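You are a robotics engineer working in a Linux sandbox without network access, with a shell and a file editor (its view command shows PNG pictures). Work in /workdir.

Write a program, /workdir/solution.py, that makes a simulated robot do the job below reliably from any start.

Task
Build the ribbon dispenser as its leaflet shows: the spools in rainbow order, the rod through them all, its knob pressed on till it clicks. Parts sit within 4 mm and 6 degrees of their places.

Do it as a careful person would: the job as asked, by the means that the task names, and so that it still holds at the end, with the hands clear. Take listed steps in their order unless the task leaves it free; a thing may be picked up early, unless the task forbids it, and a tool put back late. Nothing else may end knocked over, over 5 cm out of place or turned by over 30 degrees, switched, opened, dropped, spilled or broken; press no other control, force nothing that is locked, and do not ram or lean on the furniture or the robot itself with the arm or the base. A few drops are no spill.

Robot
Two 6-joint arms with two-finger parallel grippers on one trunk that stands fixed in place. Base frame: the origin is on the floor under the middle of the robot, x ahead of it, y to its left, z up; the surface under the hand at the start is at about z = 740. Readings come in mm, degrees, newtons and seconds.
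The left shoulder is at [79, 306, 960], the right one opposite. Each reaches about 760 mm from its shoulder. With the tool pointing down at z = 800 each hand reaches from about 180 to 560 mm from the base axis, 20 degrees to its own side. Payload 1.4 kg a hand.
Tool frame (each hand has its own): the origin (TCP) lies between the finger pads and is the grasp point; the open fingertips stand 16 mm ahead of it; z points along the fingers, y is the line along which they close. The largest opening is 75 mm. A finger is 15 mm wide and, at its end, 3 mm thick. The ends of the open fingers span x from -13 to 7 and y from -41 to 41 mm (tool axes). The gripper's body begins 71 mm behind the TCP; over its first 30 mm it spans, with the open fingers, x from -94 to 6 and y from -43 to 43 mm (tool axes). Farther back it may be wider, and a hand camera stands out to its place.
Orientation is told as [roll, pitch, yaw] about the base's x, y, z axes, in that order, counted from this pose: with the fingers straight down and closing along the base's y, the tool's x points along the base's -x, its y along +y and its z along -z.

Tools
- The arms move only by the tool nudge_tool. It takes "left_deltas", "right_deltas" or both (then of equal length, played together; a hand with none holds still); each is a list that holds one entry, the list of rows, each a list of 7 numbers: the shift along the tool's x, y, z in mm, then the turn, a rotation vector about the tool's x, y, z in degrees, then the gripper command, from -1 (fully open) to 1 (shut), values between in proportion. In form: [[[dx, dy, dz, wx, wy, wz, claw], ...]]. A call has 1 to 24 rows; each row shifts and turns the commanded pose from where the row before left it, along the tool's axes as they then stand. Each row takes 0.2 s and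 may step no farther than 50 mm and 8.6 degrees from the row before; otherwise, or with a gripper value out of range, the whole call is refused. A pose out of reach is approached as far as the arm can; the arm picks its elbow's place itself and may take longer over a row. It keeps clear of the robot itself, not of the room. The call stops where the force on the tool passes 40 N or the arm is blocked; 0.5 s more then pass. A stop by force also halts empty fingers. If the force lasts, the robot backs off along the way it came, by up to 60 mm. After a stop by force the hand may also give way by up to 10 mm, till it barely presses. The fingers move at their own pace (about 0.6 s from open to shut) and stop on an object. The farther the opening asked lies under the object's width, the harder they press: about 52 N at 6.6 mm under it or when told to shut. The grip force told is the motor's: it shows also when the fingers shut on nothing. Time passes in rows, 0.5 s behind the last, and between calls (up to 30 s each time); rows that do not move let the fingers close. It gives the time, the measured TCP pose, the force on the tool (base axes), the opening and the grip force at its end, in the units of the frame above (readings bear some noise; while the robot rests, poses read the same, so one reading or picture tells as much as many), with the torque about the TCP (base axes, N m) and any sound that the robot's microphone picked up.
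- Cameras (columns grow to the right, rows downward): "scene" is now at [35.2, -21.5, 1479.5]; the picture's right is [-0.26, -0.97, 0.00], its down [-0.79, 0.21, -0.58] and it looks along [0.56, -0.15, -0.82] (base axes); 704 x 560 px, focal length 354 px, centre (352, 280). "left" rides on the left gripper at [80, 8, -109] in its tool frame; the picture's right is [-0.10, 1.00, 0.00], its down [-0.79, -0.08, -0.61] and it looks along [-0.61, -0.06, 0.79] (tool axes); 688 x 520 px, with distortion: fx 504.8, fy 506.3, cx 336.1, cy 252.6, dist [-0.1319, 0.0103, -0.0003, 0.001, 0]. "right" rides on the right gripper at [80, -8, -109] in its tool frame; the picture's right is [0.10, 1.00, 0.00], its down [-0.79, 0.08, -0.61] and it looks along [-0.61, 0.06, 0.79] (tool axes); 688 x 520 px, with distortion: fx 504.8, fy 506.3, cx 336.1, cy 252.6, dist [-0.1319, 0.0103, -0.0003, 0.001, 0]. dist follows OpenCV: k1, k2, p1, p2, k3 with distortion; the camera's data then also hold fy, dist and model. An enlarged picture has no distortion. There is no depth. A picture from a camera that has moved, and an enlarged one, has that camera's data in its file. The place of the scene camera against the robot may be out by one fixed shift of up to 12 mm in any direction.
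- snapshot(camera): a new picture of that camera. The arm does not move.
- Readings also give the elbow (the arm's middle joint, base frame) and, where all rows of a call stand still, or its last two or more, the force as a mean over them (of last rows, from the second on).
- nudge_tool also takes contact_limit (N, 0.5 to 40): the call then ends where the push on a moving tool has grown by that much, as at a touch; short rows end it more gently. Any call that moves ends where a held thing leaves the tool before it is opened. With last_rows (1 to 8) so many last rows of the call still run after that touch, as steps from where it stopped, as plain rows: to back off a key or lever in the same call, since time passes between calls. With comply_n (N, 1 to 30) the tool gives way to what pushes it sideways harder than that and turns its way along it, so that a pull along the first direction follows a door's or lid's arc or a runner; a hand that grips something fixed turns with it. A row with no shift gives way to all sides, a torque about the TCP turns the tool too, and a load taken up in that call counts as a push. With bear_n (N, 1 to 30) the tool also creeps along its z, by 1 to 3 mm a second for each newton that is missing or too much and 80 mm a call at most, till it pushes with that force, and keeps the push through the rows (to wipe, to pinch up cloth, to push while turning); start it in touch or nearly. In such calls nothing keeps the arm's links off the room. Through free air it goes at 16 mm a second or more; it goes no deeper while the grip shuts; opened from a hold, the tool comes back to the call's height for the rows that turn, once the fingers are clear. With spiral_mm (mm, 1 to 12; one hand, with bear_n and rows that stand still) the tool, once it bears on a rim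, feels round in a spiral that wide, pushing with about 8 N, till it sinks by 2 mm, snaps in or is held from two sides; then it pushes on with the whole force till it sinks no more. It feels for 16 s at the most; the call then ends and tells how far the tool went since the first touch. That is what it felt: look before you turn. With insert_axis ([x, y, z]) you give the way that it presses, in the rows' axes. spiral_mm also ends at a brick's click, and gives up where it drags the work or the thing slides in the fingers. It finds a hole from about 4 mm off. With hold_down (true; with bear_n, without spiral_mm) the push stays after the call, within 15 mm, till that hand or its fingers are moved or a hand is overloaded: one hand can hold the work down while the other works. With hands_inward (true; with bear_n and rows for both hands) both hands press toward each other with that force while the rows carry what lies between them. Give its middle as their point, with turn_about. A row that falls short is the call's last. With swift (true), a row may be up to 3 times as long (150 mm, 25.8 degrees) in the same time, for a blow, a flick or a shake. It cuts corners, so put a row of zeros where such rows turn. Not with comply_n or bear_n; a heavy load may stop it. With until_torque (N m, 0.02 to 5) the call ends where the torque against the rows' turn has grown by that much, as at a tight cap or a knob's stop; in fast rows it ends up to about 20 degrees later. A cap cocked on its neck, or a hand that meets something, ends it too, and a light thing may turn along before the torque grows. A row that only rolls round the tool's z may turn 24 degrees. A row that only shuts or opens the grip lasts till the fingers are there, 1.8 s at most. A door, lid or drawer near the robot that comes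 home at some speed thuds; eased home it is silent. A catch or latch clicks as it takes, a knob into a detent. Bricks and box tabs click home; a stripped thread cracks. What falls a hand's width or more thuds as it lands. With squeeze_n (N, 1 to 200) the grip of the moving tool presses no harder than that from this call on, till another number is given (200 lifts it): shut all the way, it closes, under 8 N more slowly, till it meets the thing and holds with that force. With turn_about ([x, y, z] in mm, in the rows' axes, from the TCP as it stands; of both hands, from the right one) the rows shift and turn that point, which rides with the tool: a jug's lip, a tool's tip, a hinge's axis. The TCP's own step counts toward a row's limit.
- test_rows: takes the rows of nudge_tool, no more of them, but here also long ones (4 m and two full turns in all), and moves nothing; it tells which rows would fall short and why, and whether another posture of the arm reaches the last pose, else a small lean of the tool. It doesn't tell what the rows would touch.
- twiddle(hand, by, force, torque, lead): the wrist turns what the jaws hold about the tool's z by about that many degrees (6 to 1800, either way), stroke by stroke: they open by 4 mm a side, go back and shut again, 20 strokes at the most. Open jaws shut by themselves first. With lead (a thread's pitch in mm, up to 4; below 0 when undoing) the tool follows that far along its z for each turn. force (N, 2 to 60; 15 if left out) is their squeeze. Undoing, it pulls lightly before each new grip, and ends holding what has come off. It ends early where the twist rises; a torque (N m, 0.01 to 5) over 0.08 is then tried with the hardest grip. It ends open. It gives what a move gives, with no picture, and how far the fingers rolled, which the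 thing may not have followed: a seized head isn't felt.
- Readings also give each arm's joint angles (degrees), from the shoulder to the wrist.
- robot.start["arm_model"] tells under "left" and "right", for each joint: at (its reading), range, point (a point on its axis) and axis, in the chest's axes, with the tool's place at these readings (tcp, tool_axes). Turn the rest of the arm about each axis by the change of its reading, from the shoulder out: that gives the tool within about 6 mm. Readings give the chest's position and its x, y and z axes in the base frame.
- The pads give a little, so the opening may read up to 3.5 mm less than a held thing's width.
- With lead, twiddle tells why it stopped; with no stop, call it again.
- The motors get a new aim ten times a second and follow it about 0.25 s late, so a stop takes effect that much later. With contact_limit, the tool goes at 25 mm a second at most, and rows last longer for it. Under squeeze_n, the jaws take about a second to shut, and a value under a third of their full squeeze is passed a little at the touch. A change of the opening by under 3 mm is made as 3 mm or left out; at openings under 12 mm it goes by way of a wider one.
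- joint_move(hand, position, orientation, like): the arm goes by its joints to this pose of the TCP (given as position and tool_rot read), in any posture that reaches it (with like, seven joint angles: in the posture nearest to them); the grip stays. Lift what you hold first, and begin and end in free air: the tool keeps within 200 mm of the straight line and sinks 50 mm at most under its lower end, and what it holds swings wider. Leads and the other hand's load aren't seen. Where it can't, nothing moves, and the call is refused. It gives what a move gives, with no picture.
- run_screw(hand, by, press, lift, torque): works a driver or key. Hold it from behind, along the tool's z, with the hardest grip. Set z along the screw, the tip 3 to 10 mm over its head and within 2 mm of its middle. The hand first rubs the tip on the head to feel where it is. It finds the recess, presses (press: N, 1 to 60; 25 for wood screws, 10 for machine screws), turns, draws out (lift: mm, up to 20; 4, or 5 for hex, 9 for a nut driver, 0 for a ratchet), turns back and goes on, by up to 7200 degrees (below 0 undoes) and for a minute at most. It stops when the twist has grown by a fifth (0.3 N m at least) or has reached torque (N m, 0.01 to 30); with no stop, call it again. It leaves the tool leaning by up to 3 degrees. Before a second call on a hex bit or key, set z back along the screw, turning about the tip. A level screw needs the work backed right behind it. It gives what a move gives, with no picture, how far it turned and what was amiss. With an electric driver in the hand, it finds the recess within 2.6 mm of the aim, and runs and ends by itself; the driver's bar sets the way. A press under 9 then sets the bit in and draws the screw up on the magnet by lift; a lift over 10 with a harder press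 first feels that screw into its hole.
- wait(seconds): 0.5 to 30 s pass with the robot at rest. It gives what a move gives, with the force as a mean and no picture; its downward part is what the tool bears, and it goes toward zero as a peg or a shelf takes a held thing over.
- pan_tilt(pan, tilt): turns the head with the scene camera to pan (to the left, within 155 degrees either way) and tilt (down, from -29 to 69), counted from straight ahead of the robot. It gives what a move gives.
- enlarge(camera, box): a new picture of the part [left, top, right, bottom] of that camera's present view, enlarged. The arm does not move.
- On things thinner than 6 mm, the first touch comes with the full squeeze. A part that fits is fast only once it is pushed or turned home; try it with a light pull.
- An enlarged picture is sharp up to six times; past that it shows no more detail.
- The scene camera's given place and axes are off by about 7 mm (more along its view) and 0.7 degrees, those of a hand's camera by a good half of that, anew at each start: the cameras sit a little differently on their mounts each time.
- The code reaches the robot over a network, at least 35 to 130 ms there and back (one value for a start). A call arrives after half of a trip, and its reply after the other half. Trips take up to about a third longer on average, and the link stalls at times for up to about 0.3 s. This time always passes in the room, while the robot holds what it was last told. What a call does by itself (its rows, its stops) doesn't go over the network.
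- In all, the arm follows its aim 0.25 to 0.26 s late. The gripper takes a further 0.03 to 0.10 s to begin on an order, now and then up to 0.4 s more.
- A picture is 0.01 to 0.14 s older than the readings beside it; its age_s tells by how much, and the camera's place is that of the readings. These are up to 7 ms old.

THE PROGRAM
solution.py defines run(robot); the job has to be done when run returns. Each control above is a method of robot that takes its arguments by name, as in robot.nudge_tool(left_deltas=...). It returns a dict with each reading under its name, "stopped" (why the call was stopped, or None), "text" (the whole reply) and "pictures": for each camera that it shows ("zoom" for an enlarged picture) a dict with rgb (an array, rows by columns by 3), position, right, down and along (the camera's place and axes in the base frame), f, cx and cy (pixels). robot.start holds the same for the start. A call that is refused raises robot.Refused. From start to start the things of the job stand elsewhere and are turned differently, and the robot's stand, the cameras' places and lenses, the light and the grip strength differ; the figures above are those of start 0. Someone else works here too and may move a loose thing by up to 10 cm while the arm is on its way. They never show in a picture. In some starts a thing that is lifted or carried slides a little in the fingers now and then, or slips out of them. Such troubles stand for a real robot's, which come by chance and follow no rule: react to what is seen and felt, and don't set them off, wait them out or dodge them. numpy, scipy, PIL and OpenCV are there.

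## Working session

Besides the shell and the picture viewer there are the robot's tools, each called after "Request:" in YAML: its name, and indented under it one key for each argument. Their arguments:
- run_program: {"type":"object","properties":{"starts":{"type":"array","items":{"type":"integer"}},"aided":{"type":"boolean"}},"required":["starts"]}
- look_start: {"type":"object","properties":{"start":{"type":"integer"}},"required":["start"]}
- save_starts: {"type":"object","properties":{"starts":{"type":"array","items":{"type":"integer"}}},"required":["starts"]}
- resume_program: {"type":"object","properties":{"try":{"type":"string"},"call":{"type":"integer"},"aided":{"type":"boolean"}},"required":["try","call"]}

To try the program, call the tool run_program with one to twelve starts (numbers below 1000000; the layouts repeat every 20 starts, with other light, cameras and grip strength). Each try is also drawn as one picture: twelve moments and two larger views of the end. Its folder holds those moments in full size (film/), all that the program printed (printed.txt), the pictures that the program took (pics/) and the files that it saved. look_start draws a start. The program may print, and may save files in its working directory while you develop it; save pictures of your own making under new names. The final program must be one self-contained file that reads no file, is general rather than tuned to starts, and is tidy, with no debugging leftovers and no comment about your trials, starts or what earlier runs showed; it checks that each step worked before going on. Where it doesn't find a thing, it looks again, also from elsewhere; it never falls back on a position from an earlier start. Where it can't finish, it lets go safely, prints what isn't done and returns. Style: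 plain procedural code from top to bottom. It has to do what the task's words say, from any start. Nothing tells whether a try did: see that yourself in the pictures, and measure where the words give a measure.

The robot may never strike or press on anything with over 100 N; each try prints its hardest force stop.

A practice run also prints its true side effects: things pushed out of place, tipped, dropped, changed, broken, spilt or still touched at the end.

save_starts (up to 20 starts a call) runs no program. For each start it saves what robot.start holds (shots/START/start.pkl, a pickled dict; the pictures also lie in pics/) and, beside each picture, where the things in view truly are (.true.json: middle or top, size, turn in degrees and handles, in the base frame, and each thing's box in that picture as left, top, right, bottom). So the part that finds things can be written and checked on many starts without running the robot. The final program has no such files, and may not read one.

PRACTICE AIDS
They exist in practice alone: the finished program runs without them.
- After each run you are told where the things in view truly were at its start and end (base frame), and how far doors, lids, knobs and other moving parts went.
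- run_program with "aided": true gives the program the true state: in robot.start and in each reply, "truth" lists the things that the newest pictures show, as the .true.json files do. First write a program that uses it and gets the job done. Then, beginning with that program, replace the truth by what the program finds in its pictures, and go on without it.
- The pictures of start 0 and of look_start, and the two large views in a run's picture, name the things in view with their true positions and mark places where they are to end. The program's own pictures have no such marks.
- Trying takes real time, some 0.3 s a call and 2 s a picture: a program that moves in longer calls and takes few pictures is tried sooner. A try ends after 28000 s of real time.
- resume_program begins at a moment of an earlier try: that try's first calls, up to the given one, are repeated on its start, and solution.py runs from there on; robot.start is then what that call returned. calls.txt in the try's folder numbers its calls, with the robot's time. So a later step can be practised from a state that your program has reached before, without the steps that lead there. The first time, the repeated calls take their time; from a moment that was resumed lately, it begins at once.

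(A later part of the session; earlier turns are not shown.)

```bash
cd /workdir; ls; wc -l src/*.py dev/*.py; cat dev/cfg.json; tail -60 runs/012_start12/log.txt
```

```text
__pycache__
dev
pics
runs
shots
solution.py
src
start0
    89 src/a_geom.py
   188 src/b_shapes.py
   104 src/c_arm.py
   236 src/d_vision.py
    86 src/e_motion.py
   146 src/f_look.py
   136 src/g_find.py
   120 src/h_plan.py
   104 src/i_hands.py
   174 src/j_task.py
    43 dev/ba.py
    91 dev/geo.py
    34 dev/kin.py
    18 dev/lib.py
     9 dev/sheet.py
    12 dev/t1.py
    31 dev/t10.py
    15 dev/t11.py
    15 dev/t12.py
     7 dev/t13.py
     8 dev/t14.py
    20 dev/t2.py
    27 dev/t3.py
    18 dev/t4.py
    62 dev/t5.py
    25 dev/t6.py
    22 dev/t7.py
     6 dev/t8.py
     9 dev/t9.py
    84 dev/z_dev.py
    15 dev/z_survey.py
  1954 total
{"last":99,"resume":"/workdir/runs/011_start12/ck07.pkl"}
   #370 look held 1 q0.73 m[0.61 0.63] at [1.4 -15.6 57.7 0.4 -0.3 -0.2] slid [-0.2 -0.1 0.2 0.0 -0.1 -0.0] w55.2 F[3 1 -1]
     #372 view right m0.54 jump [0.9 -0.2 0.1 0.1 -0.1 -0.2]
   #373 look held 1 q0.69 m[0.54 0.62] at [0.8 -17.8 49.3 -1.0 0.1 0.9] slid [1.3 -0.1 -1.2 -0.2 1.1 -1.1] w55.2 F[-2 -1 0]
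   #379 look free 1 q0.82 m[0.65 0.63] at [0.8 -17.1 48.8 -1.5 0.1 0.1] tool [-1.5 -2.9 47.5] w63.3 F[-1 -0 -1]
== step 11 at call 379 clock 485.1 real 391
  #379 take right blue spool cost 1.3 [-30 -203 35 90 26 0] -> [0 -48 55 90 25 -0]
   #381 look free 1 q0.80 m[0.69] at [-30.0 -200.0 28.2 0.0 -0.0 -0.0] tool [3.8 -1.5 63.8] w69.3 F[-1 0 2]
   #383 look free 1 q0.83 m[0.65] at [-30.0 -200.0 28.3 -0.1 -0.0 -0.0] tool [-0.1 -3.7 31.1] w69.3 F[-1 1 0]
   #385 look free 1 q0.87 m[0.64] at [-30.0 -199.9 28.1 -0.3 -0.0 0.1] tool [1.4 -3.7 8.1] w69.3 F[0 0 1]
     #387 view right m0.56 jump [0.5 0.3 -0.2 0.1 -0.0 -0.1]
   #387 look held 1 q0.86 m[0.56] at [-29.6 -199.9 28.1 -0.3 -0.0 -0.1] slid [0.3 0.1 -0.3 0.0 0.1 0.1] w55.2 F[-0 -1 0]
   #392 look held 1 q0.84 m[0.69 0.65] at [-1.4 -46.8 135.6 0.5 0.2 -0.1] slid [0.0 0.0 -0.0 -0.1 -0.2 -0.3] w55.2 F[-1 -1 -1]
   #395 look held 1 q0.86 m[0.71 0.64] at [-0.2 -42.6 115.9 -0.1 -0.1 -0.1] slid [-0.0 0.0 0.0 -0.0 0.1 -0.0] w55.2 F[0 -0 -0]
   #398 look held 1 q0.86 m[0.70 0.64] at [0.7 -45.1 115.0 -0.0 -0.2 0.1] slid [-0.0 -0.0 0.0 0.0 0.0 0.1] w55.2 F[-1 1 1]
   #401 look held 1 q0.84 m[0.71 0.64] at [1.0 -44.8 97.4 -0.1 -0.2 0.3] slid [0.0 0.0 -0.0 -0.1 0.1 -0.1] w55.2 F[5 3 0]
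   #404 look held 1 q0.76 m[0.68 0.62] at [1.3 -45.0 55.4 -0.4 -0.2 -0.8] slid [0.2 0.1 -0.1 0.5 0.4 1.0] w55.2 F[1 0 0]
   #407 look held 1 q0.70 m[0.67 0.62] at [0.5 -44.1 48.6 -0.7 -0.0 0.2] slid [-0.1 -0.2 -0.3 -0.2 0.5 -0.4] w55.2 F[-1 0 2]
   #413 look free 1 q0.80 m[0.65 0.64] at [0.9 -43.2 48.2 -0.9 0.1 -0.2] tool [-1.0 -5.3 45.8] w63.3 F[-3 -1 -1]
== step 12 at call 413 clock 522.7 real 436
  #413 take right purple spool cost 1.3 [70 -270 36 90 0 0] -> [0 -75 56 90 0 -0]
   #415 look free 1 q0.86 m[0.74] at [70.1 -269.7 27.6 0.0 0.0 -0.0] tool [2.9 4.5 64.0] w69.3 F[-0 0 1]
   #417 look free 1 q0.88 m[0.82] at [70.1 -269.6 27.5 -0.1 0.0 -0.0] tool [0.7 -0.7 33.2] w69.3 F[-0 0 2]
   #419 look free 1 q0.86 m[0.82] at [70.1 -269.6 27.5 -0.1 0.0 0.0] tool [0.4 0.0 7.9] w69.3 F[-2 -1 1]
   #421 look held 1 q0.82 m[0.76] at [69.8 -269.8 28.2 -0.1 0.1 0.1] slid [0.6 0.5 -1.1 -0.1 0.1 -0.1] w55.2 F[-1 -0 1]
   #426 look held 1 q0.80 m[0.67 0.64] at [0.7 -79.2 133.6 0.1 0.3 -0.2] slid [-0.0 0.1 0.1 -0.0 0.1 -0.2] w55.2 F[-1 -1 -0]
   #429 look held 1 q0.79 m[0.66 0.63] at [-1.8 -70.1 125.7 -0.1 -0.1 0.4] slid [-0.0 0.0 0.1 -0.0 0.0 -0.0] w55.2 F[1 2 0]
   #432 look held 1 q0.81 m[0.67 0.64] at [-0.2 -74.6 123.6 -0.1 0.0 -0.1] slid [0.0 -0.0 -0.0 0.0 -0.0 0.0] w55.2 F[-2 -1 0]
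   #435 look held 1 q0.81 m[0.67 0.63] at [1.3 -74.2 98.5 0.3 -0.1 -0.1] slid [0.0 -0.0 -0.1 0.0 -0.1 -0.0] w55.2 F[3 3 0]
   #438 look held 1 q0.80 m[0.62 0.60] at [1.0 -74.1 57.1 1.2 0.1 -0.4] slid [-0.6 -0.0 0.3 0.0 -1.1 0.2] w55.2 F[0 1 0]
   #441 look held 1 q0.83 m[0.61 0.62] at [0.4 -75.2 50.2 0.4 0.4 -0.2] slid [0.0 0.0 0.0 0.0 0.1 -0.3] w55.2 F[-2 -0 1]
   #447 look free 1 q0.82 m[0.63 0.61] at [2.0 -76.1 49.1 0.5 0.6 -0.2] tool [-2.5 1.2 47.7] w63.3 F[1 1 -1]
== step 13 at call 447 clock 560.8 real 483
  #447 take right wood rod cost 4.4 [-136 -118 24 90 40 0] -> [0 -112 54 90 40 -0]
   #449 look free 1 q0.89 m[0.66] at [-135.2 -10.1 16.7 0.0 0.0 0.0] tool [2.6 -106.7 61.4] w38.1 F[-0 0 2]
   #451 look free 1 q0.92 m[0.68] at [-135.2 -10.5 16.7 0.0 0.0 0.0] tool [-0.3 -109.1 31.2] w38.1 F[1 1 -0]
     #453 view right m0.57 jump [0.9 0.5 -0.0 0.1 0.0 0.2]
   #453 look free 1 q0.81 m[0.57] at [-135.2 -9.9 16.4 -0.0 0.0 0.1] tool [0.6 -110.1 5.5] w38.1 F[-4 1 2]
     #455 view right m0.58 jump [1.0 -0.2 -0.1 0.1 -0.0 -0.1]
   #455 look held 1 q0.82 m[0.58] at [-135.2 -10.4 16.6 -0.1 0.1 0.4] slid [-0.2 0.5 -0.4 -0.3 0.1 -0.2] w22.5 F[1 0 0]
   #460 look held 1 q0.78 m[0.68 0.66] at [1.1 -209.7 119.2 0.1 -0.5 0.2] slid [-0.4 0.3 0.7 0.0 0.2 0.1] w22.5 F[-2 1 0]
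   #463 look held 1 q0.68 m[0.65 0.66] at [0.2 -218.0 44.3 -0.1 0.3 -0.2] slid [0.0 -0.2 -0.2 0.0 -0.1 -0.1] w22.5 F[2 -2 -0]
   #466 look held 1 q0.74 m[0.67 0.66] at [0.1 -213.0 48.2 -0.2 0.1 0.1] slid [-0.0 -0.0 0.0 -0.0 0.0 -0.0] w22.5 F[2 -1 0]
   #469 look held 1 q0.70 m[0.69 0.63] at [0.1 -200.1 46.0 -0.9 -0.2 -0.5] slid [-0.7 -0.0 1.2 -0.0 0.5 -0.0] w22.5 F[0 -4 0]
   #472 look held 1 q0.73 m[0.65 0.60] at [0.3 -194.7 49.9 0.6 -0.4 0.0] slid [0.8 -0.1 -1.2 -0.0 -0.9 -0.0] w22.5 F[-0 0 1]
   #475 look held 1 q0.71 m[0.68 0.63] at [0.0 -143.2 47.4 0.0 0.2 -0.5] slid [0.1 -0.0 -0.1 -0.0 0.2 -0.0] w22.5 F[-1 -0 -0]
   #478 look held 1 q0.71 m[0.64 0.65] at [0.6 -95.4 47.6 -0.3 0.1 -0.2] slid [0.1 -0.0 -0.2 -0.2 0.2 -0.2] w22.5 F[0 -1 -0]
   #481 look held 1 q0.88 m[0.64 0.64] at [1.4 -32.3 49.2 0.4 -0.0 -0.6] slid [0.2 -0.0 -0.3 0.2 -0.1 0.3] w22.5 F[0 -0 0]
   #484 look held 1 q0.81 m[0.67 0.62] at [0.8 -22.5 48.7 0.3 0.4 -1.1] slid [0.3 -0.0 -0.3 0.1 -0.4 0.1] w22.5 F[3 -2 -1]
     #487 view left m0.60 jump [-0.8 0.3 0.0 -0.0 -0.0 -0.1]
   #487 look held 1 q0.86 m[0.68 0.60] at [1.0 -20.5 47.5 0.4 -0.0 -0.8] slid [0.3 -0.0 0.4 -0.4 -2.9 -0.5] w22.8 F[-0 -8 3]
     #489 view right m0.60 jump [0.9 1.2 0.3 0.1 -0.2 0.1]
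   #490 look held 1 q0.82 m[0.60 0.63] at [-0.3 -7.2 49.4 0.3 -0.6 -0.3] slid [0.3 -0.0 -0.0 0.2 -2.0 0.2] w22.8 F[-5 -2 -0]
== step 14 at call 490 clock 605.5 real 549
  #490 take left teal knob cost 1.1 [-110 209 18 -90 -44 0] -> [0 114 54 -90 -45 -0]
     #492 view left m0.52 jump [2.2 1.7 -1.0 0.1 0.8 0.0]
   #492 look free 1 q0.83 m[0.52] at [-109.8 201.1 11.7 0.8 0.0 0.5] tool [0.4 10.4 58.6] w38.1 F[-0 1 1]
     #494 view left m0.49 jump [-0.3 0.2 -0.2 0.0 -0.0 -0.0]
   #494 look free 1 q0.88 m[0.49] at [-110.0 201.2 11.5 0.8 0.0 0.5] tool [-1.0 8.7 30.5] w38.1 F[0 1 1]
     #496 view left m0.43 jump [-0.3 0.1 -0.2 0.0 -0.0 -0.1]
   #496 look free 0 q0.00 m[0.43] at [-110.0 201.2 11.5 0.8 0.0 0.5] tool [-0.4 8.4 5.8] w38.1 F[0 0 1]
```

```bash
cd /workdir; cat src/a_geom.py src/b_shapes.py src/c_arm.py
```

```text
from functools import lru_cache

import cv2
import numpy as np
from scipy.spatial import ConvexHull
from scipy.spatial.transform import Rotation

# ---------------------------------------------------------------- poses (4 x 4 matrices, mm)

X, Y, Z = np.eye(3)
DOWN = np.diag([-1.0, 1.0, -1.0, 1.0])


def shift(x=0.0, y=0.0, z=0.0):
    T = np.eye(4)
    T[:3, 3] = x, y, z
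    return T


def turn(axis, degrees):
    T = np.eye(4)
    T[:3, :3] = cv2.Rodrigues(np.radians(degrees) * np.asarray(axis, float))[0]
    return T


def inv(T):
    U = np.eye(4)
    U[:3, :3] = T[:3, :3].T
    U[:3, 3] = -T[:3, :3].T @ T[:3, 3]
    return U


def apply(T, points):
    return np.asarray(points, float) @ T[:3, :3].T + T[:3, 3]


def twist(step):
    """The pose for a shift (mm) and a rotation vector (degrees)."""
    return shift(*step[:3]) @ turn(step[3:], 1.0)


def untwist(T):
    return np.r_[T[:3, 3], Rotation.from_matrix(T[:3, :3]).as_rotvec(degrees=True)]


def offset(A, B):
    """The shift and turn that take pose A to pose B, along the axes that both are given in."""
    return np.r_[B[:3, 3] - A[:3, 3], untwist(B @ inv(A))[3:]]


def moved(T, step):
    """Pose T shifted, and turned about its own origin, along the axes that it is given in."""
    U = turn(step[3:], 1.0) @ T
    U[:3, 3] = T[:3, 3] + step[:3]
    return U


def norm(v):
    return float(np.linalg.norm(v))


def both_parts(T):
    """Takes a shift and turn along a pose's own axes to the axes that the pose is given in."""
    return np.kron(np.eye(2), T[:3, :3])


def doubt_at(doubt, frame, pose):
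    """A doubt (sigmas or a covariance) about steps of one frame, as the covariance of steps of a pose fixed to it."""
    link = inv(pose) @ frame
    spread = both_parts(link)
    spread[:3, 3:] = np.radians(np.cross(link[:3, 3], link[:3, :3].T)).T
    return spread @ (np.diag(np.square(doubt)) if np.ndim(doubt) == 1 else doubt) @ spread.T


def lifted(T, height):
    return shift(0, 0, height) @ T


def tool_pose(position, yaw=0.0, lean=(0.0, 0.0)):
    """A tool that points down, turned about the vertical and then leaned about x and y."""
    return shift(*position) @ turn([*lean, 0], 1.0) @ turn(Z, yaw) @ DOWN


def tool_numbers(T):
    """The position, yaw and lean of a tool's pose, as one row."""
    axis = np.cross(-Z, T[:3, 2])
    lean = axis * np.degrees(np.arctan2(norm(axis), -T[2, 2])) / max(norm(axis), 1e-9)
    upright = turn(lean, -1.0) @ T @ DOWN
    return np.r_[T[:3, 3], np.degrees(np.arctan2(upright[1, 0], upright[0, 0])), lean[:2]]


# ---------------------------------------------------------------- shapes: edges to look for, solids that hide them

def new_shape():
    return {"points": np.zeros((0, 3)), "tangents": np.zeros((0, 3)), "line": np.zeros(0, bool),
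            "drums": [], "solids": []}


def add_edge(shape, a, b, step=2.0, line=False):
    a, b = np.array(a, float), np.array(b, float)
    count = max(1, round(norm(b - a) / step))
    along = np.linspace(0, 1, count + 2)[1:-1, None]
    shape["points"] = np.vstack([shape["points"], a + along * (b - a)])
    shape["tangents"] = np.vstack([shape["tangents"], np.tile((b - a) / norm(b - a), (count, 1))])
    shape["line"] = np.r_[shape["line"], np.full(count, line)]


def add_loop(shape, corners, step=2.0):
    for a, b in zip(corners, np.roll(corners, -1, axis=0)):
        add_edge(shape, a, b, step)


def add_solid(shape, corners):
    corners = np.array(corners, float)
    planes = np.unique(ConvexHull(corners).equations.round(5), axis=0)
    middle = (corners.min(0) + corners.max(0)) / 2
    shape["solids"].append((planes, middle, np.linalg.norm(corners - middle, axis=1).max(), corners))


def box_corners(xs, ys, zs):
    return [(x, y, z) for x in xs for y in ys for z in zs]


def rectangle(xs, ys, z):
    return np.array([(xs[0], ys[0], z), (xs[1], ys[0], z), (xs[1], ys[1], z), (xs[0], ys[1], z)], float)


def arc(radius, y, z=0.0, first=0.0, last=360.0, step=2.0):
    """Points of a circle round an axis that runs along y at height z."""
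    count = max(12, round(np.radians(last - first) * radius / step))
    angles = np.radians(np.linspace(first, last, count + 1))
    return np.c_[radius * np.cos(angles), np.full(count + 1, y), z + radius * np.sin(angles)]


def add_ring(shape, radius, y, z=0.0):
    add_loop(shape, arc(radius, y, z)[:-1], 4.0)


def add_drum(shape, radius, y0, y1, rims=True):
    shape["drums"].append((radius, y0, y1))
    add_solid(shape, np.vstack([arc(radius, y, step=radius / 4)[:-1] for y in (y0, y1)]))
    for y in (y0, y1) if rims else ():
        add_ring(shape, radius, y)


def add_sheet(shape, outline, across):
    """The edges of a flat part: its outline on both faces, and the short edges at its corners."""
    outline, across = np.array(outline, float), np.array(across, float)
    for side in (-0.5, 0.5):
        add_loop(shape, outline + side * across)
    for before, corner, after in zip(np.roll(outline, 1, 0), outline, np.roll(outline, -1, 0)):
        if (corner - before) @ (after - corner) < 0.5 * norm(corner - before) * norm(after - corner):
            add_edge(shape, corner - across / 2, corner + across / 2, 1.0)


# The kit's frame has its origin on the mat under the middle of the base board, z up and y along the rod.

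BOARD_TOP, SLOT_FLOOR, AXIS_HEIGHT, PLATE_TOP = 20.0, 8.0, 48.0, 92.0
PLATE_Y, DIVIDER_YS, RAIL_X = 91.0, (-60.0, -30.0, 0.0, 30.0, 60.0), 37.0


def board_shape():
    shape = new_shape()
    add_loop(shape, rectangle((-51.9, 51.9), (-111.9, 111.9), BOARD_TOP), 3.0)
    add_solid(shape, box_corners((-52, 52), (-112, 112), (0, BOARD_TOP)))
    for y, half in [(-PLATE_Y, 3.4), (PLATE_Y, 3.4)] + [(y, 2.4) for y in DIVIDER_YS]:
        for side in (-1, 1):
            add_edge(shape, (-28.4, y + side * half, BOARD_TOP), (28.4, y + side * half, BOARD_TOP), 3.0)
            add_edge(shape, (side * 28.45, y - half, BOARD_TOP), (side * 28.45, y + half, BOARD_TOP), 1.0)
    for y in range(-75, 76, 30):
        for x in (-19, 19):
            add_solid(shape, box_corners((x - 2.5, x + 2.5), (y - 10, y + 10), (BOARD_TOP, BOARD_TOP + 3)))
    return shape


def mat_shape():
    shape = new_shape()
    add_loop(shape, rectangle((-160.3, 159.6), (-389.8, 389.8), 0), 6.0)
    for x in range(-140, 141, 20):
        add_edge(shape, (x - 0.1, -385, 0), (x - 0.1, 385, 0), 8.0, True)
    for y in range(-370, 371, 20):
        add_edge(shape, (-155, y - 0.1, 0), (155, y - 0.1, 0), 8.0, True)
    return shape


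def plate_shape():
    shape = new_shape()
    half = [(28, 0), (28, 12.4), (48, 12.4), (48, 84), (40.4, 84), (40.4, 74), (33.6, 74), (33.6, 84)]
    add_sheet(shape, [(x, 0, z) for x, z in half] + [(-x, 0, z) for x, z in half[::-1]], 6 * Y)
    for y in (-3, 3):
        add_ring(shape, 5.9, y, 40)
    for xs, zs in (((-28, 28), (0, 20)), ((-48, 48), (12.4, 74)), ((-33.6, 33.6), (70, 84)),
                   ((40.4, 48), (70, 84)), ((-48, -40.4), (70, 84))):
        add_solid(shape, box_corners(xs, (-3, 3), zs))
    return shape


def divider_shape():
    shape = new_shape()
    outline = np.vstack([arc(28, 0, 46, 0, 180, 4.0), [(-28, 0, 0), (28, 0, 0)]])
    add_sheet(shape, outline, 4 * Y)
    add_solid(shape, np.vstack([outline - 2 * Y, outline + 2 * Y]))
    for y in (-2, 2):
        add_ring(shape, 9, y, 40)
    return shape


def spool_shape():
    shape = new_shape()
    add_drum(shape, 26.3, -9.8, 9.8, False)
    add_drum(shape, 28, -11, -9.8)
    add_drum(shape, 28, 9.8, 11)
    for y in (-11, 11):
        add_ring(shape, 10, y)
        add_ring(shape, 15.2, y)
    return shape


def rod_shape():
    shape = new_shape()
    add_drum(shape, 5, -91, 109.8, False)
    add_drum(shape, 12, -110, -92.5)
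    for radius, y in ((8.9, -113), (10.5, -91), (5, 109.8), (2.6, 113)):
        add_ring(shape, radius, y)
    return shape


def knob_shape():
    shape = new_shape()
    add_drum(shape, 11.9, -11.5, 8.4)
    add_solid(shape, np.vstack([arc(11.9, 8.4, step=3.0)[:-1], arc(9.1, 11.5, step=3.0)[:-1]]))
    add_ring(shape, 9.1, 11.5)
    add_ring(shape, 5.2, -11.5)
    return shape


def rail_shape():
    shape = new_shape()
    half = [(87.6, 0), (87.6, 10), (94.4, 10), (94.4, 0), (108, 0), (108, 20)]
    add_sheet(shape, [(0, y, z) for y, z in half] + [(0, -y, z) for y, z in half[::-1]], 6 * X)
    for ys, zs in (((-108, 108), (10, 20)), ((-87.6, 87.6), (0, 15)), ((94.4, 108), (0, 15)), ((-108, -94.4), (0, 15))):
        add_solid(shape, box_corners((-3, 3), ys, zs))
    return shape


def finger_outline(width):
    """The edges of the fingers that their own camera sees against the room, in the tool's frame."""
    shape = new_shape()
    for side in (-1, 1):
        for a, b, step in (((6.57, 4.34, 5), (6.65, 7.78, -14), 1.0), ((6.82, 11.27, -22), (6.79, 23.0, -50), 2.0),
                           ((-18.0, 0.16, 0), (-46.0, 2.02, -31.4), 2.0), ((6.0, 0.7, 15.3), (6.0, 1.8, 15.3), 0.3)):
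            add_edge(shape, *((x, side * (width / 2 + y), z) for x, y, z in (a, b)), step)
    return shape


@lru_cache(maxsize=None)
def gripper_shape(width):
    """The gripper with its wrist and camera, a little oversize, in the tool's frame."""
    shape = new_shape()
    sections = [(16, -5.5, 3), (-14, -31, 8.3), (-52, -76, 24.5), (-72, -94, 27)]
    for side in (-1, 1):
        for pair in zip(sections, sections[1:]):
            corners = [(x, side * (width / 2 + y), z) for z, back, thick in pair for x in (back, 7.2) for y in (0, thick)]
            add_solid(shape, corners)
            for a, b in zip(corners[:4], corners[4:]):
                add_edge(shape, a, b, 2.5)
    for spans in (((-96, 10), (-66, 66), (-101, -62)), ((-94, -10), (-34, 34), (-205, -101))):
        add_solid(shape, box_corners(*spans))
    for spans in (((-96, 10), (-66, 66), (-101, -62)), ((-94, -10), (-34, 34), (-205, -101)), ((62, 102), (-26, 26), (-132, -92))):
        for z in spans[2]:
            add_loop(shape, rectangle(*spans[:2], z), 8.0)
    shape["points"] = np.vstack([shape["points"], *(solid[3] for solid in shape["solids"])])
    return shape


SHAPES = {"board": board_shape(), "mat": mat_shape(), "plate": plate_shape(), "divider": divider_shape(),
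          "spool": spool_shape(), "rod": rod_shape(), "knob": knob_shape(), "rail": rail_shape()}


# ---------------------------------------------------------------- the arms: reach, and where the tools truly are

HANDS = ("left", "right")
SIDE = {"left": 1, "right": -1}
OTHER = {"left": "right", "right": "left"}
TOLD_MOUNT = {"left": twist([80.1, 7.9, -108.9, -28.45, -31.35, 91.78]),
              "right": twist([80.1, -7.9, -108.7, -30.56, -27.70, 81.11])}

# The readings are off by: joint zeros, a shift and turn of the arm's foot and of its tool, sag, and a local rest.
LOCAL_ERROR = np.array([1.2, 1.2, 0.6, 0.25, 0.25, 0.3])
ARM_ERROR = np.r_[[3.0] * 6, [14.0] * 3, [0.7] * 3, [4.0] * 3, [1.0] * 3, [1.0] * 6, LOCAL_ERROR]


def told_tool(reading, hand):
    pose = shift(*reading[hand + "_position"])
    pose[:3, :3] = Rotation.from_euler("xyz", reading[hand + "_tool_rot"], degrees=True).as_matrix()
    return pose @ DOWN


def new_arm(start, hand):
    """An arm's state. Its geometry is given in its own plane: axes across, out and up, and joints as up + i out."""
    model, joints = start["arm_model"][hand], [0, 1, 3, 4, 5, 6]
    points, axes = np.array(model["point"])[joints] + start["chest position"], np.array(model["axis"])[joints]
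    wrist = points[4] + axes[4] * (axes[4] @ (points[5] - points[4]))
    plane = shift(*points[0])
    plane[:3, :3] = np.c_[axes[1], np.cross(Z, axes[1]), Z]
    senses = np.sign(np.sum(axes @ plane[:3, :3] * (Z, X, X, X, Y, -Z), axis=1))
    tool = told_tool(start, hand)
    last_link = inv(tool) @ shift(*wrist - points[0]) @ plane
    return {"plane": plane, "joints": apply(inv(plane), [*points[:4], wrist]) @ (0, -1j, 1), "last link": last_link,
            "limits": np.sort((np.array(model["range"]).T - model["at"])[:, joints] * senses, axis=0),
            "told": tool, "aim": tool, "lag": np.zeros(6), "claw": -1.0, "mount": TOLD_MOUNT[hand],
            "errors": np.zeros(len(ARM_ERROR)), "doubt": np.diag(ARM_ERROR ** 2), "held": None}


def joint_turns(arm, tool):
    """How far each joint is from its start (radians) for a told pose of the tool, and the room left to the limits."""
    link = inv(arm["plane"]) @ tool @ arm["last link"]
    swing = np.arctan2(link[0, 3], -link[1, 3])
    link = turn(Z, -np.degrees(swing)) @ link
    nod, wag, roll = np.arctan2(-link[1, 2], link[2, 2]), np.arcsin(np.clip(link[0, 2], -1, 1)), np.arctan2(link[0, 1], link[0, 0])
    shoulder, upper, fore, hand = np.diff(arm["joints"])
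    span = link[2, 3] - 1j * link[1, 3] - shoulder - hand * np.exp(1j * nod)
    bend = np.arccos(min(1, (abs(span) ** 2 - abs(upper) ** 2 - abs(fore) ** 2) / (2 * abs(upper * fore))))
    elbow = bend - np.angle(fore / upper)
    lift = np.angle(span / (upper + fore * np.exp(1j * elbow)))
    turns = np.array([swing, lift, elbow, nod - lift - elbow, wag, roll])
    low, high = arm["limits"] - np.degrees(turns)
    return turns, min(-low.max(), high.min(), abs(upper) + abs(fore) - abs(span) - 5)


def joint_axes(arm, tool):
    """A point on each joint's axis and the axis itself, for a told pose of the tool."""
    turns = joint_turns(arm, tool)[0]
    plane, nods = arm["plane"] @ turn(Z, np.degrees(turns[0])), np.cumsum([0, *turns[1:4]])
    flat = np.cumsum([0, *np.diff(arm["joints"]) * np.exp(1j * nods), 0])
    axes = np.array([Z, X, X, X, (0, np.cos(nods[3]), np.sin(nods[3]))]) @ plane[:3, :3].T
    return apply(plane, np.c_[np.zeros(6), -flat.imag, flat.real]), np.vstack([axes, -(tool @ arm["last link"])[:3, 2]])


def error_slopes(job, hand, told):
    """How the tool's true pose depends on the arm's errors, for a told pose in the kit's frame."""
    points, axes = joint_axes(job[hand], job["kit"] @ told)
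    points, axes = apply(inv(job["kit"]), points), axes @ job["kit"][:3, :3]
    by_joint = np.vstack([np.radians(np.cross(axes, told[:3, 3] - points)).T, axes.T])
    by_foot = np.eye(6)
    by_foot[:3, 3:] = np.radians(np.cross(np.eye(3), told[:3, 3])).T
    return np.hstack([by_joint, by_foot, both_parts(told), by_joint * by_joint[2] / np.radians(300), np.eye(6)])


def told_now(job, hand):
    return inv(job["kit"]) @ job[hand]["told"]


def tool_now(job, hand):
    """The best guess of the tool's true pose, in the kit's frame."""
    told = told_now(job, hand)
    return moved(told, error_slopes(job, hand, told) @ job[hand]["errors"])


def told_for(job, hand, pose):
    """What the robot will tell, in its own frame, when the tool truly has this pose."""
    told = pose
    for _ in range(2):
        told = moved(pose, -error_slopes(job, hand, told) @ job[hand]["errors"])
    return job["kit"] @ told


def forget_local_error(arm, travel):
    keep = np.r_[np.ones(len(ARM_ERROR) - 6), np.full(6, 0.9 * np.exp(-travel / 80))]
    arm["errors"] = arm["errors"] * keep
    arm["doubt"] = arm["doubt"] * np.outer(keep, keep) + np.diag((1 - keep ** 2) * ARM_ERROR ** 2)


def learn_error(job, hand, seen, noise):
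    """Take a measured pose of the tool into the arm's error model (a Kalman filter)."""
    arm, told = job[hand], told_now(job, hand)
    slopes = error_slopes(job, hand, told)
    gain = arm["doubt"] @ slopes.T @ np.linalg.inv(slopes @ arm["doubt"] @ slopes.T + noise)
    arm["errors"] = arm["errors"] + gain @ (offset(told, seen) - slopes @ arm["errors"])
    doubt = arm["doubt"] - gain @ slopes @ arm["doubt"]
    arm["doubt"] = (doubt + doubt.T) / 2
```

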